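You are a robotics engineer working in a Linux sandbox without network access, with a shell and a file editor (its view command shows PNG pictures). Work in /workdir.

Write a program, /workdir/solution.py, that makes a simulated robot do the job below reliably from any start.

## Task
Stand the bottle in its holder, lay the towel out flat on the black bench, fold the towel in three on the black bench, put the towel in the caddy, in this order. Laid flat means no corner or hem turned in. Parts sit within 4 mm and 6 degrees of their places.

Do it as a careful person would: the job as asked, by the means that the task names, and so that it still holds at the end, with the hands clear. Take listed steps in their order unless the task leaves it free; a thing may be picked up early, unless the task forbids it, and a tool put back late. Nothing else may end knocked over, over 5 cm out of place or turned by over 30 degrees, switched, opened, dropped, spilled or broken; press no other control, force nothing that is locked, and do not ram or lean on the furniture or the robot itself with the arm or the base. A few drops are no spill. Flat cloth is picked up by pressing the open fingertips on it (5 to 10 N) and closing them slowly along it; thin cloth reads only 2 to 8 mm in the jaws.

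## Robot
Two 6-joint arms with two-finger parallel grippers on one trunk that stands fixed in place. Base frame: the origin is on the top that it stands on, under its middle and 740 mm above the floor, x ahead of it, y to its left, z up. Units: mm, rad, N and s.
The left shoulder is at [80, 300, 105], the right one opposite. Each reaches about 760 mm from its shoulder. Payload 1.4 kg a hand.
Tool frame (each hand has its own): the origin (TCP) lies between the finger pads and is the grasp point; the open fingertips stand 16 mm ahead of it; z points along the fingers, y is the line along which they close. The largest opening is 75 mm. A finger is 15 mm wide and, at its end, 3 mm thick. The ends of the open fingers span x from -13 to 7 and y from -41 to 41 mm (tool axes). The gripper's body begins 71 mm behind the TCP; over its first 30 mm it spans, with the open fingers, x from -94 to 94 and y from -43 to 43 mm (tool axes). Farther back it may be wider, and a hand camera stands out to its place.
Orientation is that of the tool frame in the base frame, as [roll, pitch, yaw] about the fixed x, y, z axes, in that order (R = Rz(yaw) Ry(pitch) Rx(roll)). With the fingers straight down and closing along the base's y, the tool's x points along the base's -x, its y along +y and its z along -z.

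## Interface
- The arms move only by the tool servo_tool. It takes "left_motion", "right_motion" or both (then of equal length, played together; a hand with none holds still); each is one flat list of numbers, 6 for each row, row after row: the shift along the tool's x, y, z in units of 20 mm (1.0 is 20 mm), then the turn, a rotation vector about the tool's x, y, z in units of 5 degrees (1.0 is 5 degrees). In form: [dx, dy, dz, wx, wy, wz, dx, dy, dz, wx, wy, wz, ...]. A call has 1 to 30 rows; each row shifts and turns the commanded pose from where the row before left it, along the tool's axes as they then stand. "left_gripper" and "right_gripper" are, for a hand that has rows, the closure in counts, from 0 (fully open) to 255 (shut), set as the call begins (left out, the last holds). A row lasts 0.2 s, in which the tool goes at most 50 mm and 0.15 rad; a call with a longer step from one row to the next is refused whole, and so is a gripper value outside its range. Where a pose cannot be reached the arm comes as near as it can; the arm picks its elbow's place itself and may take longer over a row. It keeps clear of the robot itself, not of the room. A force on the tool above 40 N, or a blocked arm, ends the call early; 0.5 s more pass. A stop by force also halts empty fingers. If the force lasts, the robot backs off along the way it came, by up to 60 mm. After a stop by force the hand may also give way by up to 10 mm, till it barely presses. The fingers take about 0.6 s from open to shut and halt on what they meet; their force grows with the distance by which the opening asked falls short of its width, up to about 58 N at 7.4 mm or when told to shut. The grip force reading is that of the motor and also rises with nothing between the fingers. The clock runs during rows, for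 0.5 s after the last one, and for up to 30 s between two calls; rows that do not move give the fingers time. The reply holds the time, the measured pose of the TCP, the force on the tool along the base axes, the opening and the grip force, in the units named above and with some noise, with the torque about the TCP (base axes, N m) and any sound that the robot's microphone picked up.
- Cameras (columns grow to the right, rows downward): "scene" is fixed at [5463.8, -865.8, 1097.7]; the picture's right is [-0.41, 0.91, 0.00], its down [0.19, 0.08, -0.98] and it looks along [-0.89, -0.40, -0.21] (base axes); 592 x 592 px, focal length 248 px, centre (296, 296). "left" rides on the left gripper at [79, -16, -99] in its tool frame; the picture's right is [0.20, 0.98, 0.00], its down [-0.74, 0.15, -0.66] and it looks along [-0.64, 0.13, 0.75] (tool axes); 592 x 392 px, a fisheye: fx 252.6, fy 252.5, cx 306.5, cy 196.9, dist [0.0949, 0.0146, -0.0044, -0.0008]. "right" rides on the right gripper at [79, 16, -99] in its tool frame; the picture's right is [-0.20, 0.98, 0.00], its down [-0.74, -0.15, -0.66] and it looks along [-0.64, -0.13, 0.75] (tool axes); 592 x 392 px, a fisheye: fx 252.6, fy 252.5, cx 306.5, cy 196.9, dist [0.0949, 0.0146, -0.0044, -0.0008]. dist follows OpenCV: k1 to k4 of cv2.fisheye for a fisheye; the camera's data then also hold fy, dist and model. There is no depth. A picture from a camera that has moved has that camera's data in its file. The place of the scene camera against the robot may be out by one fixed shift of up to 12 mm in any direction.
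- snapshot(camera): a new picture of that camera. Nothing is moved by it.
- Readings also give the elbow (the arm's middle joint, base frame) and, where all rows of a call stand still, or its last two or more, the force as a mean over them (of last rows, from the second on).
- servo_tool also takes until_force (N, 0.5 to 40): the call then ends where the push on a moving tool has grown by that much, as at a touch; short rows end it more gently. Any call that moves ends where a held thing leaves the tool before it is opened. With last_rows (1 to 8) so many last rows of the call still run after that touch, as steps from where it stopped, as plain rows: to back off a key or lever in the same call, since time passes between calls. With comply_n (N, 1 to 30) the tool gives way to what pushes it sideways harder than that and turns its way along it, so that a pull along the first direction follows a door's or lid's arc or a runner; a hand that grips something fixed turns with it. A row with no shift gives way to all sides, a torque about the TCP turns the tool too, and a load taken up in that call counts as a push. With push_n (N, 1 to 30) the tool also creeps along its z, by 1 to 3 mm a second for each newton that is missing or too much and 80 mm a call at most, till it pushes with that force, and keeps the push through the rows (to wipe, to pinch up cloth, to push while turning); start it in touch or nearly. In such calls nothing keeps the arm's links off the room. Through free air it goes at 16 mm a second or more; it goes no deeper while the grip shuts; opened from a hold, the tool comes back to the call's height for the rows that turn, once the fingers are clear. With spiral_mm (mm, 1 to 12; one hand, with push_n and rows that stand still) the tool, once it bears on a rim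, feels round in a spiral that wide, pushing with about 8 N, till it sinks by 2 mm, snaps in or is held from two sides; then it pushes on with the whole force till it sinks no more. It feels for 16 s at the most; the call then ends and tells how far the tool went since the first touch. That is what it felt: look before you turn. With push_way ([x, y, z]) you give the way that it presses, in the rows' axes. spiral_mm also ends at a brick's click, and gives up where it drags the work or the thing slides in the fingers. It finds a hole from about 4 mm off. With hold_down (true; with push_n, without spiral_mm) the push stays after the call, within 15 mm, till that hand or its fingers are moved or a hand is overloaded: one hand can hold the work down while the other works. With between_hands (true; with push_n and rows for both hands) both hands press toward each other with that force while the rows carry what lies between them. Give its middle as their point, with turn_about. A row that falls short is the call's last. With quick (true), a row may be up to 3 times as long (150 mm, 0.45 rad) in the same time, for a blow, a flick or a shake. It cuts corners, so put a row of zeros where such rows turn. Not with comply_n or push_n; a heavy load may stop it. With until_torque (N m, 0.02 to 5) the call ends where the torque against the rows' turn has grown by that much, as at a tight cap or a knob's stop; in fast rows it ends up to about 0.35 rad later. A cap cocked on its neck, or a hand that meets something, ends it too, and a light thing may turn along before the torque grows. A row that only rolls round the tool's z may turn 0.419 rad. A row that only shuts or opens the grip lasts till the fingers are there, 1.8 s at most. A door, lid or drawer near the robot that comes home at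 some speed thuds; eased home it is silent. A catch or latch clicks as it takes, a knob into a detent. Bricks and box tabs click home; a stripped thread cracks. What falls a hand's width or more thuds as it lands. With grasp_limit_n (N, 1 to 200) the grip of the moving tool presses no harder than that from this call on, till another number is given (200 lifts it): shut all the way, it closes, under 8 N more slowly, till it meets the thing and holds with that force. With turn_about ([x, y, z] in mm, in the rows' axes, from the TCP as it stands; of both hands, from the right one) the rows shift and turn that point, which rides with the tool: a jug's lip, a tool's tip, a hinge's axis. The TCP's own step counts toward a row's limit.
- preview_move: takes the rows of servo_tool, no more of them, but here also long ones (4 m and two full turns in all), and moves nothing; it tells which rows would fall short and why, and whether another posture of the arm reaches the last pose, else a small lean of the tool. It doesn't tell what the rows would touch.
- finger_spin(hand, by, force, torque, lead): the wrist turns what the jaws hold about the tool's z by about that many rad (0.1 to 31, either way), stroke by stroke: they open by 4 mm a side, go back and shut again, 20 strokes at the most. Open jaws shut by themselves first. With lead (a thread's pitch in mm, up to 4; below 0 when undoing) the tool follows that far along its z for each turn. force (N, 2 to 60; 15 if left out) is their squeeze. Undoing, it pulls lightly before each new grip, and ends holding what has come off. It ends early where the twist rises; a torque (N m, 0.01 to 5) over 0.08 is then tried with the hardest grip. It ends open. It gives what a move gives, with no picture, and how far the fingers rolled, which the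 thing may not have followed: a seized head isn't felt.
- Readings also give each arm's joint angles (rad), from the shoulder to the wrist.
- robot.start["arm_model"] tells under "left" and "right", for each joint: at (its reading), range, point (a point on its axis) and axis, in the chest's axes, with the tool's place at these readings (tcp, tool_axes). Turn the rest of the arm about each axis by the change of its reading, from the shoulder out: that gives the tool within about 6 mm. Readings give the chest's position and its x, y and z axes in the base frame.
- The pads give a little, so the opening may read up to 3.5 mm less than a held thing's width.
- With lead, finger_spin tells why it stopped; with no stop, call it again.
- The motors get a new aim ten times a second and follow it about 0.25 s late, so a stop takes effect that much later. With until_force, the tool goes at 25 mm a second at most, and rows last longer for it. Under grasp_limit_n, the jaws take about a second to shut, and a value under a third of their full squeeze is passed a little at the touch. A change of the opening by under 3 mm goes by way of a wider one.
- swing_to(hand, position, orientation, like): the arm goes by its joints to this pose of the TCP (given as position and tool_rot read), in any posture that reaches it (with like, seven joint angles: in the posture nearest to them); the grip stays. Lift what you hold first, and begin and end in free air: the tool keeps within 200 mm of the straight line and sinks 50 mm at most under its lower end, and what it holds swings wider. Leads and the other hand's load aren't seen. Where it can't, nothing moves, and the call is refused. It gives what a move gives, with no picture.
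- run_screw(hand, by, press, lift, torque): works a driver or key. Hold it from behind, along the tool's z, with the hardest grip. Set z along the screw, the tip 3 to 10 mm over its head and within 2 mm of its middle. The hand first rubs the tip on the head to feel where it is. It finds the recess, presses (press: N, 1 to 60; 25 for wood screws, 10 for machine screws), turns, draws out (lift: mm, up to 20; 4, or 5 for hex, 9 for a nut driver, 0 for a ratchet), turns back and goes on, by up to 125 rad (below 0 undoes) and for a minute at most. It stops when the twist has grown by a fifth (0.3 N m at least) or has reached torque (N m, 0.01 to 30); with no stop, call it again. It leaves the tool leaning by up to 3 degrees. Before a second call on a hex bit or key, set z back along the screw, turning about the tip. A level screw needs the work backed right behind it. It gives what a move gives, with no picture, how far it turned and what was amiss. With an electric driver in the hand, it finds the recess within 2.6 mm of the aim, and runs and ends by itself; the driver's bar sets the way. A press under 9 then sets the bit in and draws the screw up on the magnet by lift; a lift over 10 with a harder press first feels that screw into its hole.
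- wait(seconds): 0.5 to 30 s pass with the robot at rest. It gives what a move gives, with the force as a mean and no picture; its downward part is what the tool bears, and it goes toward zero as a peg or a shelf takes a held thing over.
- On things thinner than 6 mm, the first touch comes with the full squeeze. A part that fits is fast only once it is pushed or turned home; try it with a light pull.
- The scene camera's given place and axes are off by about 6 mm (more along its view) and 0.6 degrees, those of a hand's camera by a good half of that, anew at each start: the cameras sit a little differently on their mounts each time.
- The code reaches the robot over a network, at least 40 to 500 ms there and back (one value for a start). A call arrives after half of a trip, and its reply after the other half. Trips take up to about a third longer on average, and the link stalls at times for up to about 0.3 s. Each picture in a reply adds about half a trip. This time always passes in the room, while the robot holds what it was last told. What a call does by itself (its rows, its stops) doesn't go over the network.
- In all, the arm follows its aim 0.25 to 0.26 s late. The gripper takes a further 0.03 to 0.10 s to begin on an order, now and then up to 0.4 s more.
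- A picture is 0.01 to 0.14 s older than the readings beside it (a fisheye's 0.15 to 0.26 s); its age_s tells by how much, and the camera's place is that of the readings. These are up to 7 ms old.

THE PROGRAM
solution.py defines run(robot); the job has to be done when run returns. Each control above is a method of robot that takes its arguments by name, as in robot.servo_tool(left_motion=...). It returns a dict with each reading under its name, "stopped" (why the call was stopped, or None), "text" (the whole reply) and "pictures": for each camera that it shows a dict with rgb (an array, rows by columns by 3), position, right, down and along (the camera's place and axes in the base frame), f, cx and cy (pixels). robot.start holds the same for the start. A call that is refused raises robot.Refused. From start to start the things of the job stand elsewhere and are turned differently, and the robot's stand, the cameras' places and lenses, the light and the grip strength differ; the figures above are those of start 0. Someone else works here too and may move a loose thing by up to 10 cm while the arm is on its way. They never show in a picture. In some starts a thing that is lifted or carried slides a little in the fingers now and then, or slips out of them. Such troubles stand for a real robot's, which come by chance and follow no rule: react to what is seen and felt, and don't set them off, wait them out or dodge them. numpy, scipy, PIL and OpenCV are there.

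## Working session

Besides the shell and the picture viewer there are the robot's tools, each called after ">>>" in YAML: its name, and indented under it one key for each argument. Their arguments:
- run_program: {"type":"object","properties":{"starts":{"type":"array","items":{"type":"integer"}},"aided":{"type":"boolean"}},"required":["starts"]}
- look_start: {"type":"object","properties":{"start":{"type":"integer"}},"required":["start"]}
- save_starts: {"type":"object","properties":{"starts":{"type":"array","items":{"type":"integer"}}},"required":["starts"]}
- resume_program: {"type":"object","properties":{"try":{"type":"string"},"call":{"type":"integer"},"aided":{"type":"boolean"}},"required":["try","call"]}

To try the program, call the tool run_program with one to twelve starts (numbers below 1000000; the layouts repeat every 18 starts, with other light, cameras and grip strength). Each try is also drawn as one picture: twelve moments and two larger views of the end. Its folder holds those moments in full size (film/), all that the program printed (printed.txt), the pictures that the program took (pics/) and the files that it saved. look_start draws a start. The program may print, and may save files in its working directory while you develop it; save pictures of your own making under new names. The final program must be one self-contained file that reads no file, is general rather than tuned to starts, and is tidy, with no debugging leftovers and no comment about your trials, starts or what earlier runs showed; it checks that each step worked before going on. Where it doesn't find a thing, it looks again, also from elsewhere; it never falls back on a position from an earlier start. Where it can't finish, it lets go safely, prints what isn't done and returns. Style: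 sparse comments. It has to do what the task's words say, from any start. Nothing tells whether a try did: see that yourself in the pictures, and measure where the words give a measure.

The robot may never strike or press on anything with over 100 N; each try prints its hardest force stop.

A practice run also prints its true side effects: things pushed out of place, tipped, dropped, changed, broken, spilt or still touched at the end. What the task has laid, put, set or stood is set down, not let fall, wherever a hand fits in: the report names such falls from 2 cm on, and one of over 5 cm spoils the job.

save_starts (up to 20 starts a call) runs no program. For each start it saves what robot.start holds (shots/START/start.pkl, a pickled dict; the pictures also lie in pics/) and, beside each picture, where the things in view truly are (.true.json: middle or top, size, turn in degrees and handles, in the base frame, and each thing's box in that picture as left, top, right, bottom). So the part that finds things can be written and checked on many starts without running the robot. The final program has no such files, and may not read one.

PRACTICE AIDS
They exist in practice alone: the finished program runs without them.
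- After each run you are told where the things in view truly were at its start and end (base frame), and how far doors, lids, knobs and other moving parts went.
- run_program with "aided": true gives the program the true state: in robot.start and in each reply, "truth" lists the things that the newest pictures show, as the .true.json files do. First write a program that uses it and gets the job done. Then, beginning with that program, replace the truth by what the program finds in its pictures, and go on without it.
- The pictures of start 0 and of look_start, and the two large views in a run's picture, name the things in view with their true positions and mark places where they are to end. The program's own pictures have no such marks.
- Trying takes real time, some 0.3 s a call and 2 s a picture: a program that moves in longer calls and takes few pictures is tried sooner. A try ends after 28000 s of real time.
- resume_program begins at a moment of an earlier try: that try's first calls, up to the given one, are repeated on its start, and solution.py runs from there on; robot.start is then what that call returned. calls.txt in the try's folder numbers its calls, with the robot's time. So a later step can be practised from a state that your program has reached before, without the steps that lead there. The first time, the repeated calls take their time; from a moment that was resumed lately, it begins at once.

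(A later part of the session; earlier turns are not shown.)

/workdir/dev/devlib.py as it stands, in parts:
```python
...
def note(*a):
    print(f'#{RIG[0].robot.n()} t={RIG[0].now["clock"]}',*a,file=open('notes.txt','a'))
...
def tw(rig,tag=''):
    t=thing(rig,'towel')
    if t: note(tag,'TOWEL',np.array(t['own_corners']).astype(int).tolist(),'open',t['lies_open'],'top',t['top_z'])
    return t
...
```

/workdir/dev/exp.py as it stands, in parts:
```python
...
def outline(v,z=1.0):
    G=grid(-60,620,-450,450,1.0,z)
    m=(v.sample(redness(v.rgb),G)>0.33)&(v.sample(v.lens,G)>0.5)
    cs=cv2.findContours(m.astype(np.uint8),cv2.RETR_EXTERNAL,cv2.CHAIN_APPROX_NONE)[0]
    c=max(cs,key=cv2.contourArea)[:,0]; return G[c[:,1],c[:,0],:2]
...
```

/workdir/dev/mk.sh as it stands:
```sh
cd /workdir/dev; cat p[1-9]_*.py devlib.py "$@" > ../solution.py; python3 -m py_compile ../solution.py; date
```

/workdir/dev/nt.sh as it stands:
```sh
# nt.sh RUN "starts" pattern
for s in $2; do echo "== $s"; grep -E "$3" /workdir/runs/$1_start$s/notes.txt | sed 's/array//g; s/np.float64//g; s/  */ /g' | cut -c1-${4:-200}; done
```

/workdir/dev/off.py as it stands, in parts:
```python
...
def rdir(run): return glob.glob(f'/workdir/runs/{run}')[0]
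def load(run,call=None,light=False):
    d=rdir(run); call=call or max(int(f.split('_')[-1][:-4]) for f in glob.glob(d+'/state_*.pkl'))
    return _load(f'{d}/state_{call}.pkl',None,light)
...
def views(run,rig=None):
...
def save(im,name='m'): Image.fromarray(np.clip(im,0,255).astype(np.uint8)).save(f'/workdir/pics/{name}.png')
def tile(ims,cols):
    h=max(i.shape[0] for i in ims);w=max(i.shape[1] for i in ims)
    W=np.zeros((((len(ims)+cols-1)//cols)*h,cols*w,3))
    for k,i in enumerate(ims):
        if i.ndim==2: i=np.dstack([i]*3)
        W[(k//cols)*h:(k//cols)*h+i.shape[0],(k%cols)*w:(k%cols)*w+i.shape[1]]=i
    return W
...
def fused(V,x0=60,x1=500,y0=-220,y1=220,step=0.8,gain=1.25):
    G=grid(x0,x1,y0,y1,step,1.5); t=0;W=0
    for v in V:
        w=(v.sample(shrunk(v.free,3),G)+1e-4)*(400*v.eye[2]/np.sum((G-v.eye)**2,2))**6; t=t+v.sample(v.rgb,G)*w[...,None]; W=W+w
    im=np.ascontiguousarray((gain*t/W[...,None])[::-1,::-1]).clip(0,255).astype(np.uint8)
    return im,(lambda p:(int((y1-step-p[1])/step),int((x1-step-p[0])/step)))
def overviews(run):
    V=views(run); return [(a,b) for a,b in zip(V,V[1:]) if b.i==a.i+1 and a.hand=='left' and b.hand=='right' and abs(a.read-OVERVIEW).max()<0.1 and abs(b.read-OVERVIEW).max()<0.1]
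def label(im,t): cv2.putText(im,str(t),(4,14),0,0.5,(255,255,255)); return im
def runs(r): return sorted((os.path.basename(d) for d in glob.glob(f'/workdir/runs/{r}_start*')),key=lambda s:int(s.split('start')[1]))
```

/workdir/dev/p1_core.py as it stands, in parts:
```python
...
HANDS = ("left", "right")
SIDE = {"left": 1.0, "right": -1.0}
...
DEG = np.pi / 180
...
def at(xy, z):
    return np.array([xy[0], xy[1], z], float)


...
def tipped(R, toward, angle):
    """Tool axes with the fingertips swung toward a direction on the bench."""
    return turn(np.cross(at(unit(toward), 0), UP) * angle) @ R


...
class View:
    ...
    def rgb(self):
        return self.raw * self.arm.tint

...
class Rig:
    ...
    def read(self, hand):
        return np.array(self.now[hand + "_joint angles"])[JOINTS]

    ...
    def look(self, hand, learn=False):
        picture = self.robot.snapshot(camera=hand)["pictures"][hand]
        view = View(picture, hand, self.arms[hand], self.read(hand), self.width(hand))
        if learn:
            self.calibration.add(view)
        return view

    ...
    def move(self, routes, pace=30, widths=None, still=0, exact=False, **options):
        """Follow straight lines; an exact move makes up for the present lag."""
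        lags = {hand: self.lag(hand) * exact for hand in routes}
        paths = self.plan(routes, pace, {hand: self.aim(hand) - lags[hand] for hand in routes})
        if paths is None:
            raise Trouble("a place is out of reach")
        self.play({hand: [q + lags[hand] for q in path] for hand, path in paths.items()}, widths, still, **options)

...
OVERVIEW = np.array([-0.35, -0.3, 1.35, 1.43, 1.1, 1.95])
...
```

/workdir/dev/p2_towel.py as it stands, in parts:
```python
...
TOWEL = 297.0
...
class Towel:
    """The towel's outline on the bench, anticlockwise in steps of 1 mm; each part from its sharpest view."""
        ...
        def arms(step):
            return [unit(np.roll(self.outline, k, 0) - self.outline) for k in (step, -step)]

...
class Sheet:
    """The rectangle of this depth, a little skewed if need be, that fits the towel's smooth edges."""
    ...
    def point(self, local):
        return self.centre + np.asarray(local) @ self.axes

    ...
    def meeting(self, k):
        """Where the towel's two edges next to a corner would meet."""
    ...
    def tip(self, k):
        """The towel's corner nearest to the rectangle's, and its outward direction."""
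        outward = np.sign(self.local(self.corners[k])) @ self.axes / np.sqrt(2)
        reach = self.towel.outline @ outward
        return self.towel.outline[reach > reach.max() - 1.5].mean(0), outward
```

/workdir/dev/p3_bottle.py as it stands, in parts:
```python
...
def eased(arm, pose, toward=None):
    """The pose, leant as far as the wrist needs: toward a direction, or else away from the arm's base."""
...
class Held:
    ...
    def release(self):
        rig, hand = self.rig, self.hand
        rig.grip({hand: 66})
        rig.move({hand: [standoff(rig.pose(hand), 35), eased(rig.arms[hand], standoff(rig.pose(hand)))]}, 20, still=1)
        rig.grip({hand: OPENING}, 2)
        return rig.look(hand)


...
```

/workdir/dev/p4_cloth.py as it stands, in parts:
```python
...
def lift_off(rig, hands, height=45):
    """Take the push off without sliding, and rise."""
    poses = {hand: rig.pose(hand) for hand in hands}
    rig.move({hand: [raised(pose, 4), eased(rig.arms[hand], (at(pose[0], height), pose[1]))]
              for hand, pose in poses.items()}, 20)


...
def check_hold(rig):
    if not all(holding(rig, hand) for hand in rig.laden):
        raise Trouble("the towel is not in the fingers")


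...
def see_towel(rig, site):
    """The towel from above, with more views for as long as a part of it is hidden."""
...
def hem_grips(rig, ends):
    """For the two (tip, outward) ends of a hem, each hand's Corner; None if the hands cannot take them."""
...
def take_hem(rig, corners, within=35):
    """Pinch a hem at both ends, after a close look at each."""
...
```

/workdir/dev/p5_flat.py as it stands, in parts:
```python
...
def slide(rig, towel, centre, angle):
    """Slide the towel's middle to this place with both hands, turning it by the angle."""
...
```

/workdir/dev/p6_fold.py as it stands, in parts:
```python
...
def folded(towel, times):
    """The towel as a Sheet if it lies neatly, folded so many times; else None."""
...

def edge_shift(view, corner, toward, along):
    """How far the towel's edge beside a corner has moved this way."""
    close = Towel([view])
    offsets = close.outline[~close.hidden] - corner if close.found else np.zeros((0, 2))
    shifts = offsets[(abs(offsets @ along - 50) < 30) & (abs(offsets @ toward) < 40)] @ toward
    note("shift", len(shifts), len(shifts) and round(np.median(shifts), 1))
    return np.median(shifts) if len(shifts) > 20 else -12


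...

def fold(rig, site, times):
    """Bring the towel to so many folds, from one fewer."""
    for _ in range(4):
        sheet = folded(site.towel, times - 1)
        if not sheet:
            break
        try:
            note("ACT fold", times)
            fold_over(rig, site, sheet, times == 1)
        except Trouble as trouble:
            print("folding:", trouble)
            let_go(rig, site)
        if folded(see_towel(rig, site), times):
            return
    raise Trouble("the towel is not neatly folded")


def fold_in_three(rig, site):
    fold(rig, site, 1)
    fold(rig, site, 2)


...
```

View /workdir/pics/m.png

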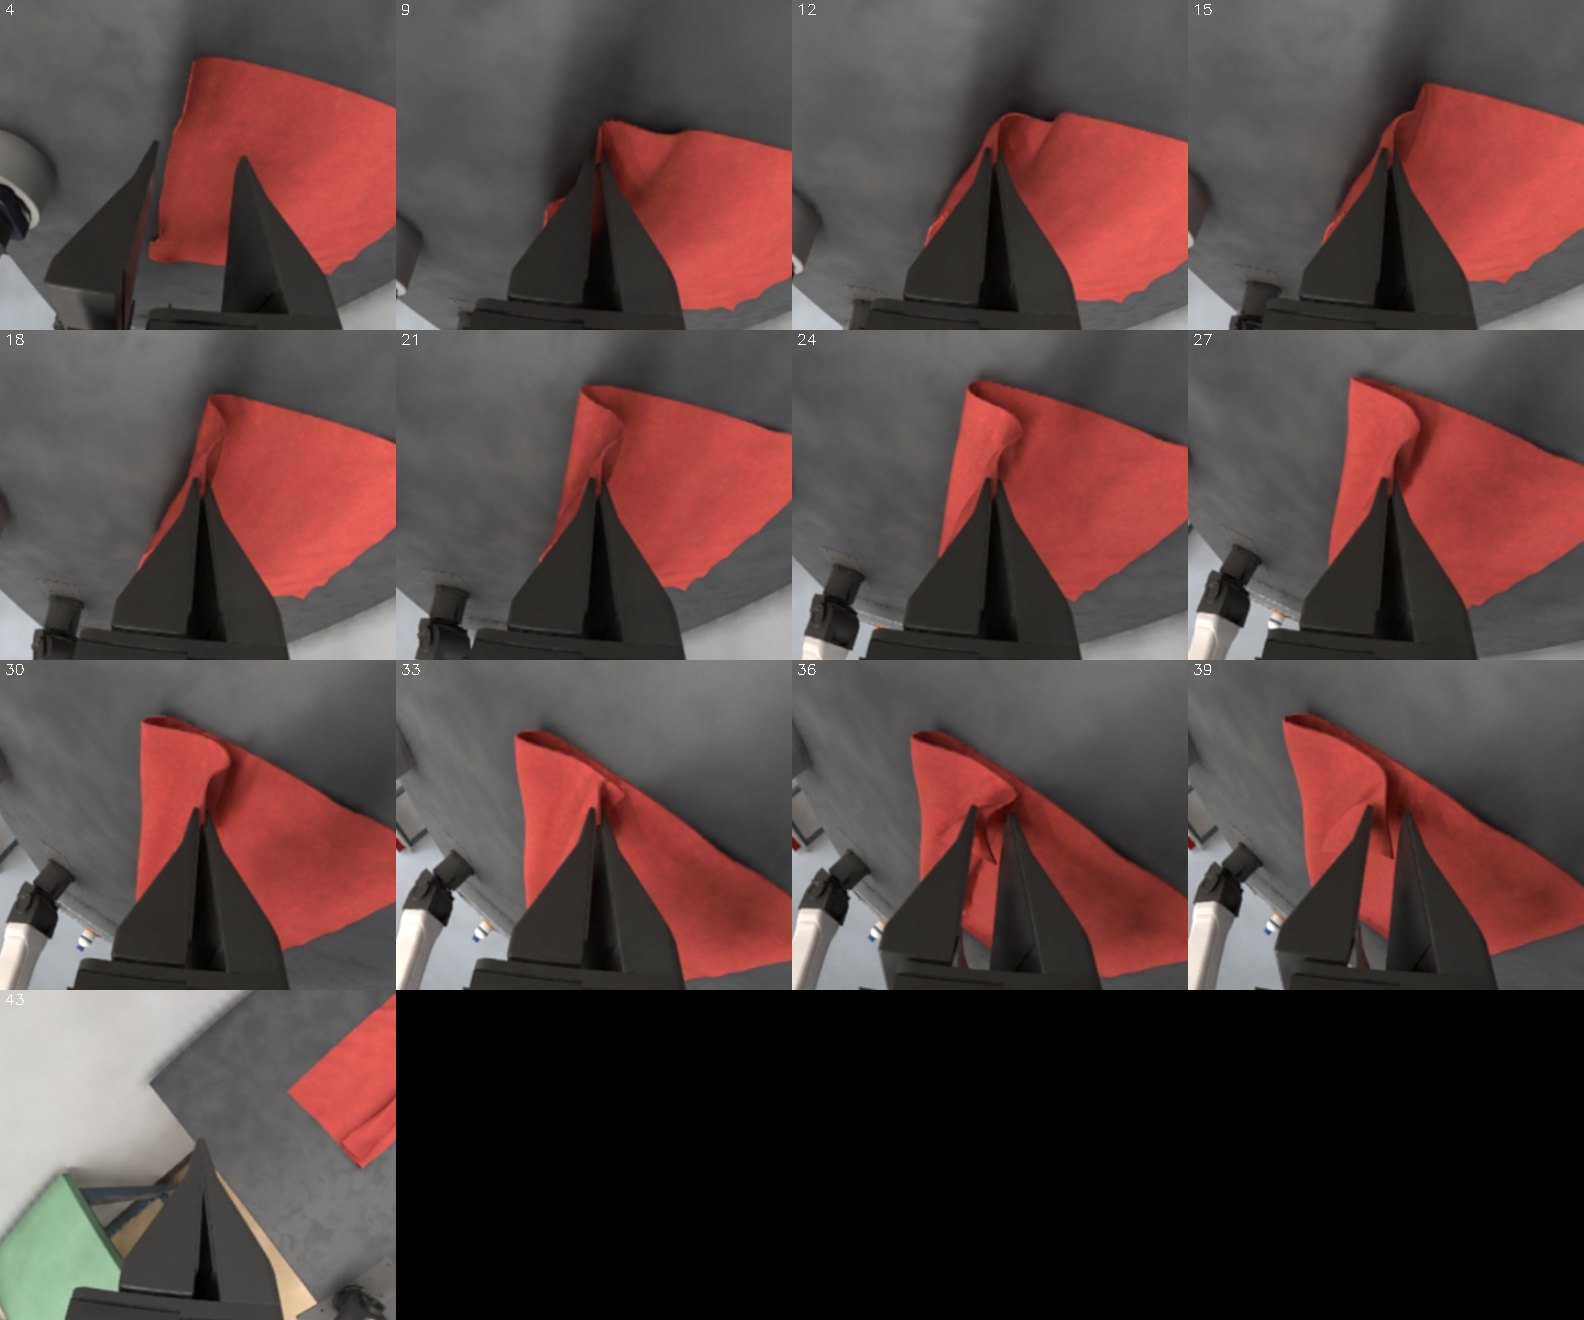

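```bash
cd /workdir/dev; cat > t11.py <<'E'
RISE=((-8,25),(-2,52))
OVER=((-85,72,0),(-55,76,12),(-25,62,26),(-5,40,34),(0,14,36))
SHORT=134
def fold_test(rig, site, sheet, V):
    ends, opposite = (0, 1), (3, 2)
    corners = hem_grips(rig, [sheet.tip(k) for k in ends])
    take_hem(rig, corners, 30)
    rig.look('left')
    toward, starts = sheet.axes[0], {hand: rig.pose(hand)[0][:2] for hand in HANDS}
    goals = {hand: sheet.meeting(k) + 16 * corners[hand].along - toward * SHORT for hand, k in zip(HANDS, opposite)}
    note('starts',starts,'goals',goals)
    def pose(hand, base, ahead, z, tilt=0, lean=12):
        R = tipped(tipped(corners[hand].axes, corners[hand].along, lean * DEG), -toward, tilt * DEG)
        return eased(rig.arms[hand], (at(base[hand]+toward*ahead, z), R))
    for a,z in RISE:
        rig.move({hand: [pose(hand,starts,a,z,0,0)] for hand in HANDS}, 20, still=1)
        rig.look('left'); note([rig.pose(h)[0] for h in HANDS]); tw(rig)
    for k,(a,z,tilt) in enumerate(OVER):
        rig.move({hand: [pose(hand,goals,a,z,tilt,min(12,4+3*k))] for hand in HANDS}, 20, still=1)
        v=[rig.look(h) for h in (HANDS if k==0 else ['left'])]; note(k,[rig.pose(h)[0] for h in HANDS]); tw(rig)
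        if k==0:
            for hand, j, view in zip(HANDS, opposite, v):
                goals[hand] = goals[hand] + toward * edge_shift(view, sheet.meeting(j), toward, corners[hand].along)
    release(rig, 16)
    rig.look('left')
    rig.move({hand: [pose(hand,goals,20,17,OVER[-1][2])] for hand in HANDS}, 12)
    rig.look('left')
    lift_off(rig, HANDS, 90)
def go(rig):
    site=rig.site; site.towel=Towel(site.views)
    fold_test(rig,site,folded(site.towel,0),None)
    folded(see_towel(rig,site),1)
E
cat > film.py <<'E'
from off import *
# film.py RUN hand first last cols : crops round the fingers, then the towel from above
run,hand=sys.argv[1:3]
V=[v for v in views(run) if v.hand==hand and abs(v.read-OVERVIEW).max()>0.1][int(sys.argv[3]):int(sys.argv[4])]
ims=[label(np.ascontiguousarray(np.clip(v.rgb[50:280,150:490]*1.3,0,255).astype(np.uint8)),v.i) for v in V]
for o in overviews(run): ims.append(fused(o,200,476,-204,204,1.2,1.5)[0])
save(tile(ims,int(sys.argv[5])))
E
sh mk.sh t11.py
```

```text
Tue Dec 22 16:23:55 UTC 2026
```

>>> resume_program:
  try: "054_start2"
  call: 131
  aided: true

```text
start 2: the program ran to its end; ended at 294 s after 32 calls; force stops 0; side effects: none; picture: runs/061_start2/film.png
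truly, at the start (base frame, mm): lens cleaner bottle middle [423.0, 70.0, 53.0], turned 75.0 degrees; towel middle [119.0, -116.0, 14.0], its own corners [[84.0, -51.0, 1.0], [49.0, -119.0, 1.0], [236.0, -140.0, 1.0], [206.0, -3.0, 1.0]], 35% lying open; black bench top [275.0, -300.0, 0.0], turned -90.0 degrees; caddy top [135.0, -600.0, 4.0], turned -90.0 degrees; caddy middle [135.0, -630.0, 21.0], turned -90.0 degrees
truly, at the end (base frame, mm): towel middle [316.0, 9.0, 3.0], its own corners [[421.0, 159.0, 1.0], [420.0, -128.0, 9.0], [329.0, -139.0, 13.0], [340.0, 145.0, 9.0]], 64% lying open; black bench top [275.0, -300.0, 0.0], turned -90.0 degrees; caddy top [135.0, -600.0, 4.0], turned -90.0 degrees
```

```bash
cd /workdir/dev; R=$(ls -t ../runs | head -1); cat ../runs/$R/notes.txt | sed 's/array//g' | cut -c1-160; python3 film.py $R left 1 13 4
```

```text
from 054_start2 131 look
#131 t=250.9 folded 0 288 4.8
#135 t=262.1 corner left [159.7 136. ] [166.3 137.2]
#136 t=262.1 corner right [ 157.8 -143.7] [ 157.2 -140.4]
#139 t=268.1 pinched [1.6, 2.1]
#140 t=268.1 starts {'left': ([175.5, 122. ]), 'right': ([ 170.7, -125.4])} goals {'left': ([315.1, 125.5]), 'right': ([ 314.9, -135.7])}
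#142 t=269.4 [([169.5, 123.4,  21.3]), ([ 164.3, -124.7,   24.1])]
#142 t=269.4  TOWEL [[429, 159, 1], [429, -129, 9], [167, -141, 22], [166, 142, 31]] open 0.93 top 36.0
#144 t=270.7 [([174.1, 123.1,  49.6]), ([ 165.9, -126.6,   49.4])]
#144 t=270.7  TOWEL [[421, 158, 1], [420, -129, 9], [168, -142, 48], [170, 141, 60]] open 0.89 top 62.0
#147 t=272.4 0 [([232.7, 122.1,  72.6]), ([ 230.6, -131.6,   73.1])]
#147 t=272.4  TOWEL [[421, 158, 1], [420, -129, 9], [234, -145, 71], [228, 142, 82]] open 0.69 top 85.0
#147 t=272.4 shift 60 -21.9
#147 t=272.4 shift 63 -27.1
#149 t=274.0 1 [([241.1, 122.3,  76.2]), ([ 233.5, -132.2,   76.9])]
#149 t=274.0  TOWEL [[421, 158, 1], [420, -129, 9], [238, -145, 75], [240, 142, 84]] open 0.66 top 89.0
#151 t=275.3 2 [([271.3, 122.5,  61.9]), ([ 262.6, -131.9,   61.1])]
#151 t=275.3  TOWEL [[421, 158, 1], [420, -129, 9], [266, -145, 59], [273, 144, 68]] open 0.65 top 76.0
#153 t=276.6 3 [([291.6, 121.6,  41.1]), ([ 282.5, -133.2,   38.9])]
#153 t=276.6  TOWEL [[421, 158, 1], [420, -129, 9], [287, -145, 37], [293, 145, 45]] open 0.63 top 55.0
#155 t=277.9 4 [([296.9, 123.1,  16.8]), ([ 284.8, -132.3,   16.3])]
#155 t=277.9  TOWEL [[421, 158, 1], [420, -129, 9], [288, -144, 15], [299, 146, 21]] open 0.63 top 29.0
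#163 t=293.7 look TOWEL [[421, 159, 1], [420, -128, 9], [329, -139, 13], [340, 145, 9]] open 0.64 top 18.0
#163 t=293.7 MARK look
#163 t=293.7 folded 1 184 4.1
#163 t=293.7 MARK end
#163 t=293.7 real time in calls 99
```

View /workdir/pics/m.png

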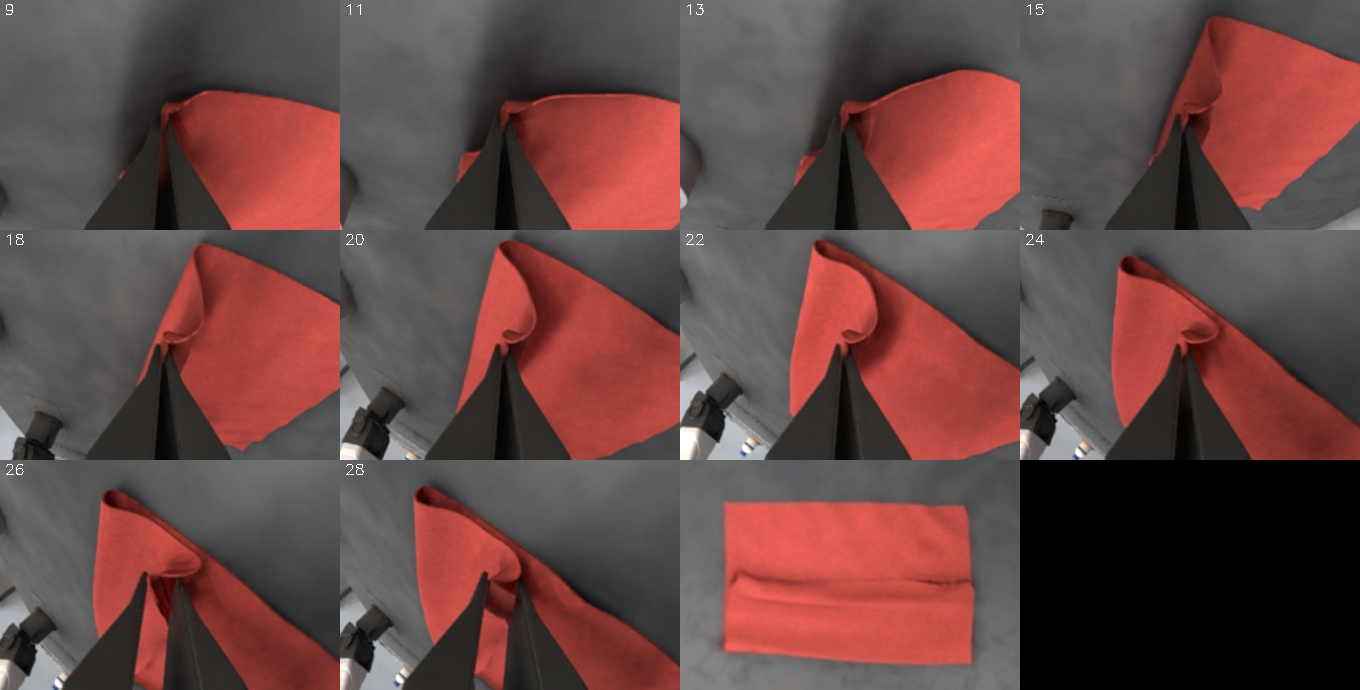

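```bash
cd /workdir/dev; cat > q.py <<'E'
from off import *
def depth_in(view, side, toward, along):
    close=Towel([view]); o=close.outline[~close.hidden]-side
    band=o[abs(o@along-45)<25]@toward
    near,far=band[band<0],band[band>0]
    return (len(near),np.median(near).round(1) if len(near) else None,len(far),np.median(far).round(1) if len(far) else None, (np.median(far)-np.median(near)).round(1) if len(near) and len(far) else None)
for run in sys.argv[1:]:
  rig=load(run)
  S=Sheet(Towel(overviews(run)[-1]),190)
  for v in views(run):
    if abs(v.read-OVERVIEW).max()<0.1: continue
    tip=v.arm.pose(v.q)[0]
    side=S.point([0,SIDE[v.hand]*148])
    print(run,v.i,v.hand,tip,depth_in(v,side,S.axes[0],-SIDE[v.hand]*S.axes[1]))
E
python3 q.py 060_start2 061_start2 | sed 's/np.float64//g'
```

```text
060_start2 4 left [170.  121.8  71.8] (50, (-177.3), 50, (112.7), (290.0))
060_start2 5 right [ 165.  -129.8   74.5] (50, (-187.2), 52, (109.7), (296.9))
060_start2 9 left [178.1 122.6   5. ] (0, None, 50, (102.2), None)
060_start2 10 right [ 170.2 -126.5    4.2] (0, None, 63, (101.9), None)
060_start2 12 left [183.9 125.2  23.1] (0, None, 51, (101.5), None)
060_start2 13 right [ 175.5 -128.8   25.2] (0, None, 57, (103.7), None)
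060_start2 15 left [198.5 126.2  43.4] (18, (-134.2), 51, (99.1), (233.3))
060_start2 16 right [ 187.7 -130.4   42.6] (12, (-145.5), 54, (100.6), (246.1))
060_start2 18 left [218.8 125.4  56.3] (29, (-119.7), 50, (97.9), (217.6))
060_start2 19 right [ 211.6 -130.7   55.6] (25, (-129.6), 53, (97.3), (226.9))
060_start2 21 left [243.3 124.8  61.1] (50, (-108.8), 50, (96.8), (205.5))
060_start2 22 right [ 239.3 -133.    62.5] (51, (-115.7), 53, (97.4), (213.1))
060_start2 24 left [262.4 125.4  59.9] (50, (-105.1), 50, (95.9), (201.0))
060_start2 25 right [ 258.9 -133.6   59.8] (50, (-113.2), 52, (96.8), (210.0))
060_start2 27 left [281.5 125.1  53.7] (50, (-99.5), 50, (95.6), (195.1))
060_start2 28 right [ 280.5 -135.3   51. ] (49, (-113.1), 51, (93.7), (206.8))
060_start2 30 left [295.9 126.6  38.9] (50, (-101.6), 50, (94.8), (196.4))
060_start2 31 right [ 295.1 -134.7   36.2] (50, (-108.1), 52, (93.8), (201.9))
060_start2 33 left [299.5 126.   15.1] (50, (-107.3), 51, (96.5), (203.8))
060_start2 34 right [ 300.  -133.3   14.1] (49, (-112.1), 53, (95.3), (207.4))
060_start2 36 left [299.4 126.6  15.3] (49, (-107.3), 50, (96.6), (203.9))
060_start2 37 right [ 299.  -134.4   14.5] (49, (-111.1), 53, (95.7), (206.8))
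060_start2 39 left [317.7 126.7  18.5] (50, (-110.4), 50, (95.9), (206.3))
060_start2 40 right [ 317.2 -134.3   17.5] (50, (-113.1), 52, (95.1), (208.2))
061_start2 4 left [170.3 120.4  73. ] (51, (-166.5), 51, (125.7), (292.2))
061_start2 5 right [ 164.8 -130.7   74.4] (50, (-171.3), 52, (126.7), (298.1))
061_start2 9 left [175.5 122.    5.7] (0, None, 50, (115.8), None)
061_start2 11 left [169.5 123.4  21.3] (19, (-142.1), 51, (109.9), (252.0))
061_start2 13 left [174.1 123.1  49.6] (52, (-118.5), 50, (100.1), (218.7))
061_start2 15 left [232.7 122.1  72.6] (50, (-88.6), 51, (97.4), (186.1))
061_start2 16 right [ 230.6 -131.6   73.1] (51, (-104.4), 51, (95.0), (199.4))
061_start2 18 left [241.1 122.3  76.2] (50, (-90.6), 50, (95.3), (186.0))
061_start2 20 left [271.3 122.5  61.9] (50, (-98.0), 50, (94.7), (192.7))
061_start2 22 left [291.6 121.6  41.1] (50, (-90.6), 50, (95.9), (186.6))
061_start2 24 left [296.9 123.1  16.8] (50, (-96.7), 50, (98.2), (195.0))
061_start2 26 left [294.8 124.8  16.3] (50, (-97.3), 51, (97.6), (194.9))
061_start2 28 left [310.1 127.8  14. ] (51, (-99.8), 50, (98.7), (198.4))
```

```bash
cd /workdir/dev; cat > t11.py <<'E'
RISE=((-8,22),(-4,42))
SHORT=140; GOAL=203; TILT=36
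def depth_in(view, side, toward, along):
    close=Towel([view]); o=close.outline[~close.hidden]-side
    band=o[abs(o@along-45)<25]@toward
    near,far=band[band<0],band[band>0]
    return np.median(far)-np.median(near), np.median(far)
def fold_test(rig, site, sheet, V):
    ends, opposite = (0, 1), (3, 2)
    corners = hem_grips(rig, [sheet.tip(k) for k in ends])
    take_hem(rig, corners, 30)
    rig.look('left')
    toward, starts = sheet.axes[0], {hand: rig.pose(hand)[0][:2] for hand in HANDS}
    goals = {hand: sheet.meeting(k) + 16 * corners[hand].along - toward * SHORT for hand, k in zip(HANDS, opposite)}
    sides = {hand: sheet.meeting(k) - toward * 110 for hand, k in zip(HANDS, opposite)}
    note('starts',starts,'goals',goals)
    def pose(hand, base, ahead, z, tilt=0, lean=12):
        R = tipped(tipped(corners[hand].axes, corners[hand].along, lean * DEG), -toward, tilt * DEG)
        return eased(rig.arms[hand], (at(base[hand]+toward*ahead, z), R))
    def see():
        d={h:depth_in(rig.look(h),sides[h],toward,corners[h].along) for h in HANDS}
        note([rig.pose(h)[0] for h in HANDS],np.array(list(d.values())).ravel()); tw(rig); return d
    rig.move({hand: [pose(hand,starts,a,z,0,0) for a,z in RISE] for hand in HANDS}, 20, still=1)
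    rig.look('left')
    rig.move({hand: [pose(hand,goals,-95,45,8,5)] for hand in HANDS}, 20, still=1)
    d=see()
    for h in HANDS: goals[h]=goals[h]+toward*(d[h][1]-110)
    rig.move({hand: [pose(hand,goals,-45,42,24,9)] for hand in HANDS}, 20, still=1)
    rig.look('left')
    rig.move({hand: [pose(hand,goals,-10,28,TILT)] for hand in HANDS}, 20, still=1)
    for _ in range(3):
        d=see()
        more={h:np.clip(1.6*(d[h][0]-GOAL),0,35) for h in HANDS}
        if max(more.values())<5: break
        for h in HANDS: goals[h]=goals[h]+toward*more[h]
        rig.move({hand: [pose(hand,goals,-10,24,TILT)] for hand in HANDS}, 20, still=1)
    rig.move({hand: [pose(hand,goals,-4,14,TILT)] for hand in HANDS}, 20, still=1)
    see()
    release(rig, 16)
    rig.move({hand: [pose(hand,goals,16,17,TILT)] for hand in HANDS}, 12)
    rig.look('left')
    lift_off(rig, HANDS, 90)
def go(rig):
    site=rig.site; site.towel=Towel(site.views)
    fold_test(rig,site,folded(site.towel,0),None)
    folded(see_towel(rig,site),1)
E
cat > last.sh <<'E'
cd /workdir/dev; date; R=$(ls -t ../runs | head -1); cat ../runs/$R/notes.txt | sed 's/array//g' | grep -v "MARK\|corner\|real time" | cut -c1-160; python3 film.py $R ${1:-left} 1 20 4
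E
sh mk.sh t11.py
```

```text
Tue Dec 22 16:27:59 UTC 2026
```

>>> resume_program:
  try: "054_start2"
  call: 131
  aided: true

```text
start 2: the program ran to its end; ended at 296 s after 35 calls; force stops 0; side effects: none; picture: runs/062_start2/film.png
truly, at the start (base frame, mm): lens cleaner bottle middle [423.0, 70.0, 53.0], turned 75.0 degrees; towel middle [119.0, -116.0, 14.0], its own corners [[84.0, -51.0, 1.0], [49.0, -119.0, 1.0], [236.0, -140.0, 1.0], [206.0, -3.0, 1.0]], 35% lying open; black bench top [275.0, -300.0, 0.0], turned -90.0 degrees; caddy top [135.0, -600.0, 4.0], turned -90.0 degrees; caddy middle [135.0, -630.0, 21.0], turned -90.0 degrees
truly, at the end (base frame, mm): towel middle [323.0, 4.0, 2.0], its own corners [[433.0, 151.0, 1.0], [428.0, -137.0, 9.0], [328.0, -142.0, 17.0], [347.0, 147.0, 3.0]], 65% lying open; black bench top [275.0, -300.0, 0.0], turned -90.0 degrees; caddy top [135.0, -600.0, 4.0], turned -90.0 degrees
```

```bash
sh /workdir/dev/last.sh
```

```text
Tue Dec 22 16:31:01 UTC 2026
from 054_start2 131 look
#131 t=250.9 folded 0 288 4.8
#139 t=268.2 pinched [1.6, 2.1]
#140 t=268.2 starts {'left': ([177.3, 121.4]), 'right': ([ 170.3, -126.1])} goals {'left': ([309.1, 125.6]), 'right': ([ 308.9, -135.6])}
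#145 t=271.4 [([217.7, 125.9,  46.2]), ([ 214.6, -135.6,   45.1])] [227.1  99.1 228.9  91.6]
#145 t=271.4  TOWEL [[430, 152, 1], [428, -136, 9], [218, -148, 41], [215, 143, 58]] open 0.77 top 58.0
#150 t=274.8 [([290.8, 126.8,  28.4]), ([ 280.6, -134.8,   28.3])] [213.7  98.  213.9  89.8]
#150 t=274.8  TOWEL [[430, 152, 1], [429, -136, 9], [283, -145, 25], [293, 147, 34]] open 0.7 top 39.0
#153 t=276.3 [([306. , 126.3,  26.5]), ([ 296.2, -133.3,   25. ])] [215.3  97.5 201.7  89.5]
#153 t=276.3  TOWEL [[430, 152, 1], [429, -136, 9], [299, -143, 21], [309, 148, 32]] open 0.65 top 34.0
#156 t=277.8 [([325.4, 126.5,  26.1]), ([ 296.2, -133.3,   25. ])] [196.8  96.9 195.5  89.3]
#156 t=277.8  TOWEL [[431, 152, 1], [429, -136, 9], [299, -143, 21], [328, 148, 32]] open 0.65 top 35.0
#159 t=279.3 [([332.7, 124.6,  15.8]), ([ 300.2, -133. ,   15.6])] [194.7  98.2 198.1  88.8]
#159 t=279.3  TOWEL [[433, 151, 1], [428, -137, 9], [303, -142, 12], [335, 146, 22]] open 0.65 top 25.0
#166 t=295.3 look TOWEL [[433, 151, 1], [428, -137, 9], [328, -142, 17], [347, 147, 3]] open 0.65 top 17.0
#166 t=295.3 folded 1 189 2.4
```

View /workdir/pics/m.png

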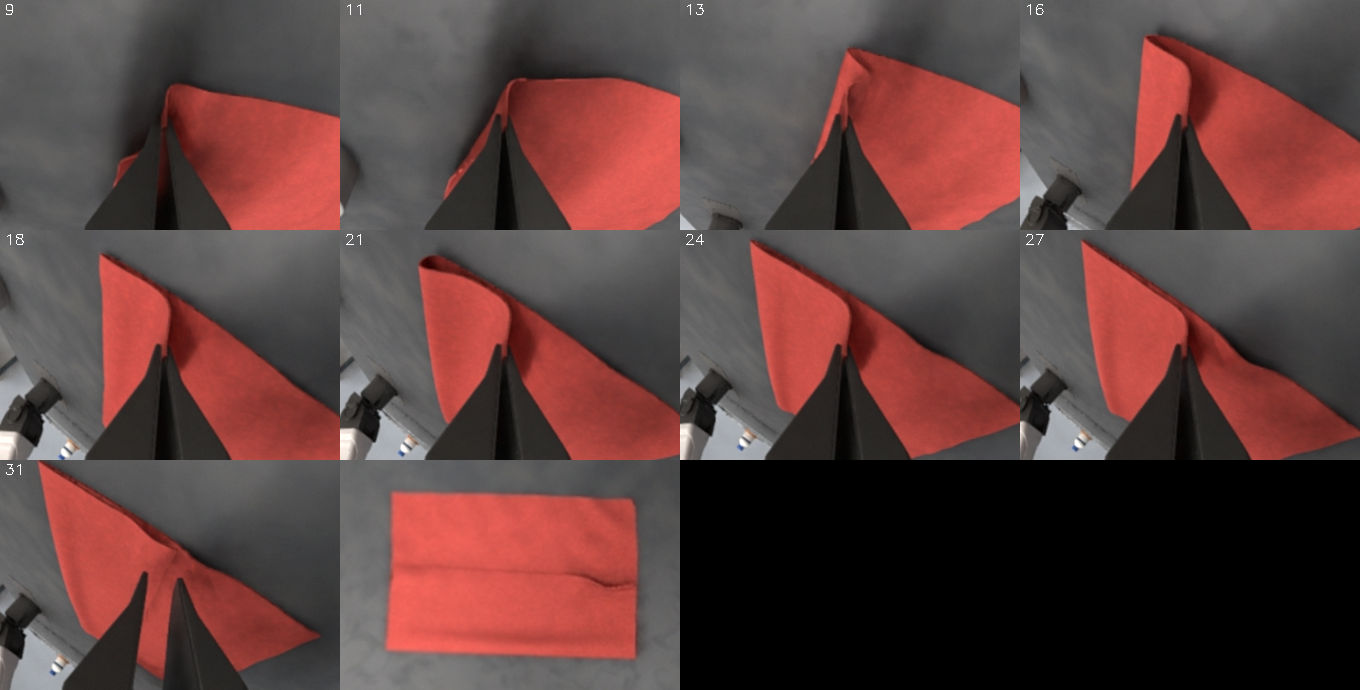

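```bash
cd /workdir/dev; cat > folds.py <<'E'
from off import *
import re
# folds.py times cols RUN... : the towel after a fold
ims=[]; seen=set()
for run in [r for a in sys.argv[3:] for r in runs(a)]:
    txt=open(rdir(run)+'/notes.txt').read()
    for m in re.finditer(r'#(\d+) t=\S+ MARK look\n#\d+ t=\S+ folded ([%s]) (\d+) (\S+)'%sys.argv[1],txt):
        c=int(m[1]); o=load(run,c,light=True).site.views; T=Towel(o)
        if T.area>0.8: continue
        h=140 if m[2]=='1' else 85
        im,px=fused(o,T.centre[0]-h,T.centre[0]+h,-190,190,0.8,1.5)
        ims.append(label(im,f'{run} #{c} {m[3]} {m[4]}'))
save(tile(ims,int(sys.argv[2])))
E
python3 folds.py 2 3 054
```

```text
(no output)
```

View /workdir/pics/m.png

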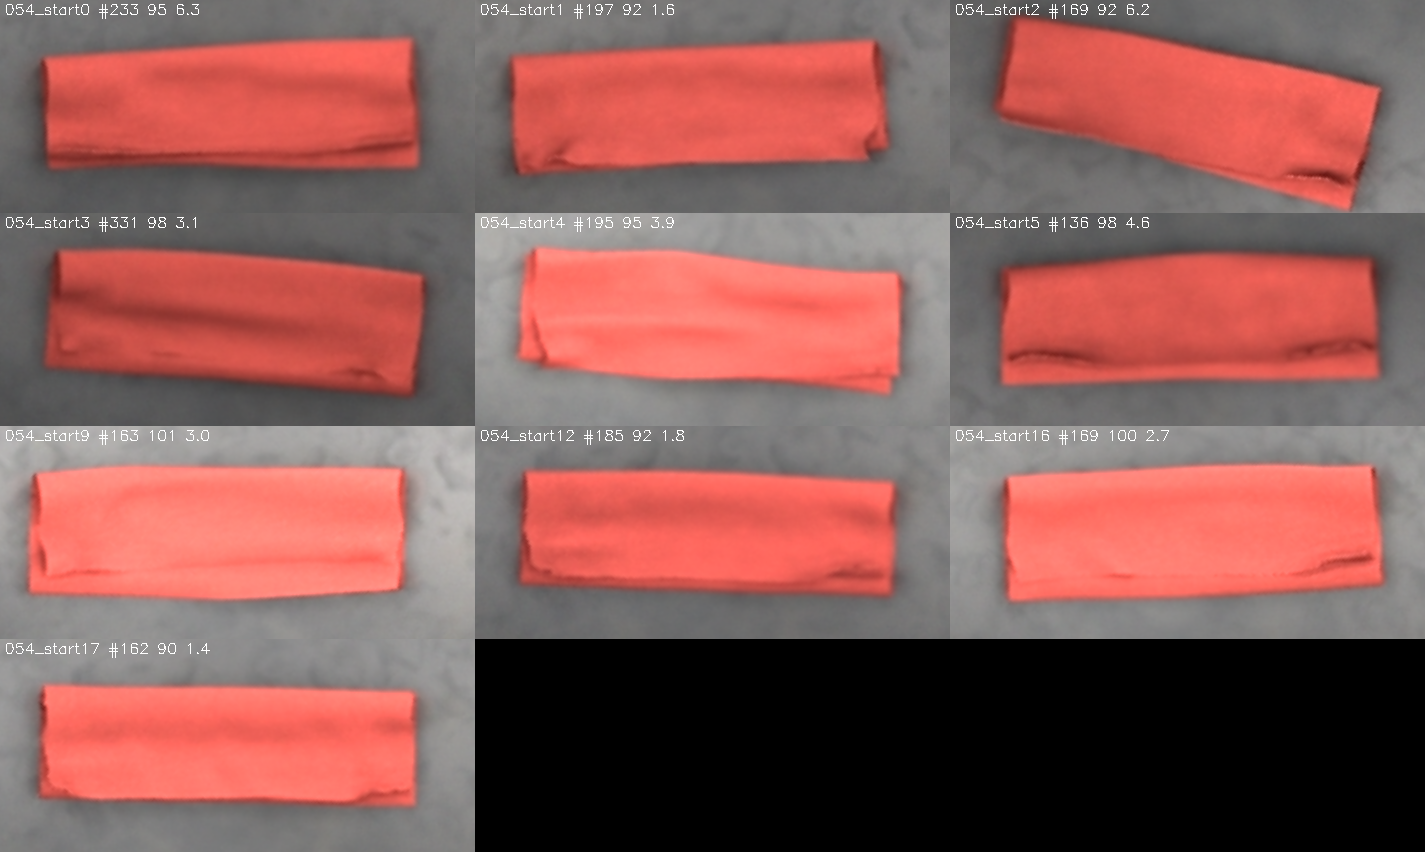

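```bash
cd /workdir/dev; cp p6_fold.py old_p6.txt; python3 - <<'E'
s=open('p6_fold.py').read()
a=s.index('def edge_shift'); b=s.index('def fold(rig')
new='''def edges_beside(view, place, toward, along):
    """How far behind and ahead of a place on its side the towel ends, or None."""
    close = Towel([view])
    offsets = close.outline[~close.hidden] - place if close.found else np.zeros((0, 2))
    band = offsets[abs(offsets @ along - 45) < 25] @ toward
    behind, ahead = -band[band < 0], band[band > 0]
    return (np.median(behind), np.median(ahead)) if min(len(behind), len(ahead)) > 15 else None


def fold_over(rig, site, sheet, away):
    """Roll the near hem two thirds across the towel, or the far hem back onto the fold."""
    ends, opposite = ((0, 1), (3, 2))[::1 if away else -1]
    short, depth, tilt, height = (150, 201, 36, 14) if away else (50, 106, 42, 20)
    corners = hem_grips(rig, [sheet.tip(k) for k in ends])
    if not corners:
        return slide(rig, sheet.towel, site.home + sheet.axes[0] * (TOWEL / 2 - sheet.half[0]), -sheet.yaw)
    take_hem(rig, corners, 30)
    toward = sheet.axes[0] * (1 if away else -1)
    sides = {hand: sheet.meeting(k) - toward * depth / 2 for hand, k in zip(HANDS, opposite)}
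    places = {hand: rig.pose(hand)[0][:2] for hand in HANDS}

    def pose(hand, ahead, z, turned):
        R = tipped(tipped(corners[hand].axes, corners[hand].along, 12 * DEG * turned), -toward, tilt * DEG * turned)
        return eased(rig.arms[hand], (at(places[hand] + toward * ahead, z), R))

    def go(*steps):
        rig.move({hand: [pose(hand, *step) for step in steps] for hand in HANDS}, 20, still=1)

    def edges():
        check_hold(rig)
        return {hand: edges_beside(rig.look(hand), sides[hand], toward, corners[hand].along) or (depth / 2, depth / 2)
                for hand in HANDS}

    go((-8, 22, 0), (-4, 42, 0), (42, 45, 0.2))
    for hand, (_, ahead) in edges().items():
        places[hand] = sides[hand] + 16 * corners[hand].along + toward * (ahead - short)
    go((-35, 42, 0.65), (0, height + 14, 1))
    for most in (24, 14, 8):  # the flap is drawn on till the fold has rolled to its place
        E = edges(); note("edges", np.array(list(E.values())).ravel(), [sum(e).round() for e in E.values()], [rig.pose(h)[0] for h in HANDS])
        more = {hand: np.clip(1.6 * (sum(both) - depth), 0, most) for hand, both in E.items()}
        if max(more.values()) < 5:
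            break
        places = {hand: places[hand] + toward * more[hand] for hand in HANDS}
        go((0, height + 10, 1))
    go((6, height, 1))
    tw(rig, 'over')
    release(rig, 16)
    rig.move({hand: [pose(hand, 26, height + 3, 1)] for hand in HANDS}, 12)
    lift_off(rig, HANDS, 90)


'''
open('p6_fold.py','w').write(s[:a]+new+s[b:])
E
cat > t12.py <<'E'
def go(rig):
    site=rig.site; site.towel=Towel(site.views)
    fold_in_three(rig,site)
E
sh mk.sh t12.py
```

```text
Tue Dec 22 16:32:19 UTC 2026
```

>>> resume_program:
  try: "054_start2"
  call: 131
  aided: true

```text
start 2: the program ran to its end; ended at 329 s after 53 calls; force stops 0; side effects: none; picture: runs/063_start2/film.png
truly, at the start (base frame, mm): lens cleaner bottle middle [423.0, 70.0, 53.0], turned 75.0 degrees; towel middle [119.0, -116.0, 14.0], its own corners [[84.0, -51.0, 1.0], [49.0, -119.0, 1.0], [236.0, -140.0, 1.0], [206.0, -3.0, 1.0]], 35% lying open; black bench top [275.0, -300.0, 0.0], turned -90.0 degrees; caddy top [135.0, -600.0, 4.0], turned -90.0 degrees; caddy middle [135.0, -630.0, 21.0], turned -90.0 degrees
truly, at the end (base frame, mm): towel middle [284.0, 4.0, 7.0], its own corners [[221.0, 148.0, 19.0], [221.0, -142.0, 12.0], [296.0, -139.0, 7.0], [305.0, 149.0, 19.0]], 38% lying open; black bench top [275.0, -300.0, 0.0], turned -90.0 degrees; caddy top [135.0, -600.0, 4.0], turned -90.0 degrees
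```

>>> resume_program:
  try: "054_start0"
  call: 144
  aided: true

```text
start 0: the program ran to its end; ended at 367 s after 57 calls; force stops 0; side effects: none; picture: runs/064_start0/film.png
truly, at the start (base frame, mm): towel middle [386.0, -12.0, 12.0], its own corners [[404.0, -58.0, 2.0], [459.0, -6.0, 1.0], [274.0, 15.0, 1.0], [295.0, -132.0, 1.0]], 36% lying open; black bench top [175.0, 300.0, 0.0], turned 90.0 degrees; caddy top [315.0, 600.0, 4.0], turned 90.0 degrees; caddy middle [315.0, 630.0, 21.0], turned 90.0 degrees
truly, at the end (base frame, mm): towel middle [273.0, 6.0, 7.0], its own corners [[319.0, 161.0, 2.0], [225.0, 143.0, 4.0], [217.0, -141.0, 14.0], [297.0, -131.0, 19.0]], 36% lying open; black bench top [175.0, 300.0, 0.0], turned 90.0 degrees; caddy top [315.0, 600.0, 4.0], turned 90.0 degrees
```

```bash
cd /workdir/dev; for r in 063_start2 064_start0; do grep -v "MARK\|corner\|real time" ../runs/$r/notes.txt | sed 's/array//g; s/np.float64//g' | cut -c1-170; cat ../runs/$r/printed.txt; done; python3 folds.py 12 2 063 064
```

```text
from 054_start2 131 look
#131 t=250.9 folded 0 288 4.8
#131 t=250.9 ACT fold 1
#139 t=269.0 pinched [2.0, 2.4]
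#145 t=273.6 edges [108.8  88.9 132.7  79.4] [(198.0), (212.0)] [([291. , 121.8,  29.1]), ([ 279.7, -133.8,   28.4])]
#148 t=275.2 edges [107.3  89.7 119.8  78.8] [(197.0), (199.0)] [([291.2, 121.7,  28.1]), ([ 297.2, -132.2,   24.1])]
#149 t=276.8 over TOWEL [[434, 152, 1], [427, -136, 9], [303, -140, 10], [299, 143, 19]] open 0.65 top 33.0
#155 t=287.5 look TOWEL [[435, 152, 1], [427, -136, 9], [330, -138, 14], [330, 148, 13]] open 0.65 top 21.0
#155 t=287.5 folded 1 190 2.0
#155 t=287.5 folded 1 190 2.0
#155 t=287.5 ACT fold 2
#163 t=302.0 pinched [2.4, 2.1]
#169 t=307.0 edges [95.4 29.8 90.8 37.8] [(125.0), (129.0)] [([299.6, 129.5,  35.3]), ([ 284.4, -134.4,   34.5])]
#172 t=308.8 edges [89.7 30.2 91.2 37. ] [(120.0), (128.0)] [([275.2, 131. ,  30.5]), ([ 261.5, -131.2,   31.4])]
#175 t=310.4 edges [84.7 29.7 62.5 37.1] [(114.0), (100.0)] [([260.6, 131.5,  30.8]), ([ 246.9, -131.1,   31.7])]
#177 t=312.9 over TOWEL [[246, 150, 17], [244, -142, 21], [294, -139, 6], [306, 150, 17]] open 0.33 top 34.0
#184 t=329.1 look TOWEL [[221, 148, 19], [221, -142, 12], [296, -139, 7], [305, 149, 19]] open 0.38 top 24.0
#184 t=329.1 folded 2 110 4.5
from 054_start0 144 look
#144 t=282.7 folded 0 289 6.7
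#144 t=282.7 ACT fold 1
#152 t=302.8 pinched [1.7, 2.0]
#158 t=307.5 edges [131.   72.3 135.3  70.1] [(203.0), (205.0)] [([286.3, 129.4,  29.1]), ([ 263.1, -129.5,   28.6])]
#161 t=309.1 edges [128.6  71.6 136.3  69.7] [(200.0), (206.0)] [([288.8, 129. ,  25.2]), ([ 269.8, -129.4,   23.6])]
#164 t=310.6 edges [124.1  71.  135.2  70.2] [(195.0), (205.0)] [([288.8, 129. ,  25.2]), ([ 278.3, -128.7,   24.7])]
#166 t=313.1 over TOWEL [[296, 152, 19], [431, 119, 11], [397, -166, 11], [298, -139, 23]] open 0.65 top 28.0
#172 t=324.3 look TOWEL [[306, 152, 2], [431, 119, 11], [397, -166, 11], [320, -141, 7]] open 0.66 top 16.0
#172 t=324.3 folded 1 195 10.8
#172 t=324.3 folded 1 195 10.8
#172 t=324.3 ACT fold 2
#180 t=339.0 pinched [2.3, 1.7]
#186 t=344.0 edges [97.2 36.7 80.1 37.7] [(134.0), (118.0)] [([298.5, 122.7,  34. ]), ([ 266.9, -140.9,   33.7])]
#189 t=345.7 edges [90.7 37.2 77.7 36.4] [(128.0), (114.0)] [([275. , 124.6,  32.5]), ([ 249.2, -138.4,   31. ])]
#192 t=347.2 edges [83.3 36.1 73.3 35.2] [(119.0), (108.0)] [([262. , 126.1,  32.3]), ([ 236.1, -136.6,   30.6])]
#194 t=349.8 over TOWEL [[320, 160, 2], [239, 142, 29], [222, -144, 24], [295, -131, 19]] open 0.33 top 33.0
#201 t=366.5 look TOWEL [[319, 161, 2], [225, 143, 4], [217, -141, 14], [297, -131, 19]] open 0.36 top 27.0
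#201 t=366.5 folded 2 103 7.0
```

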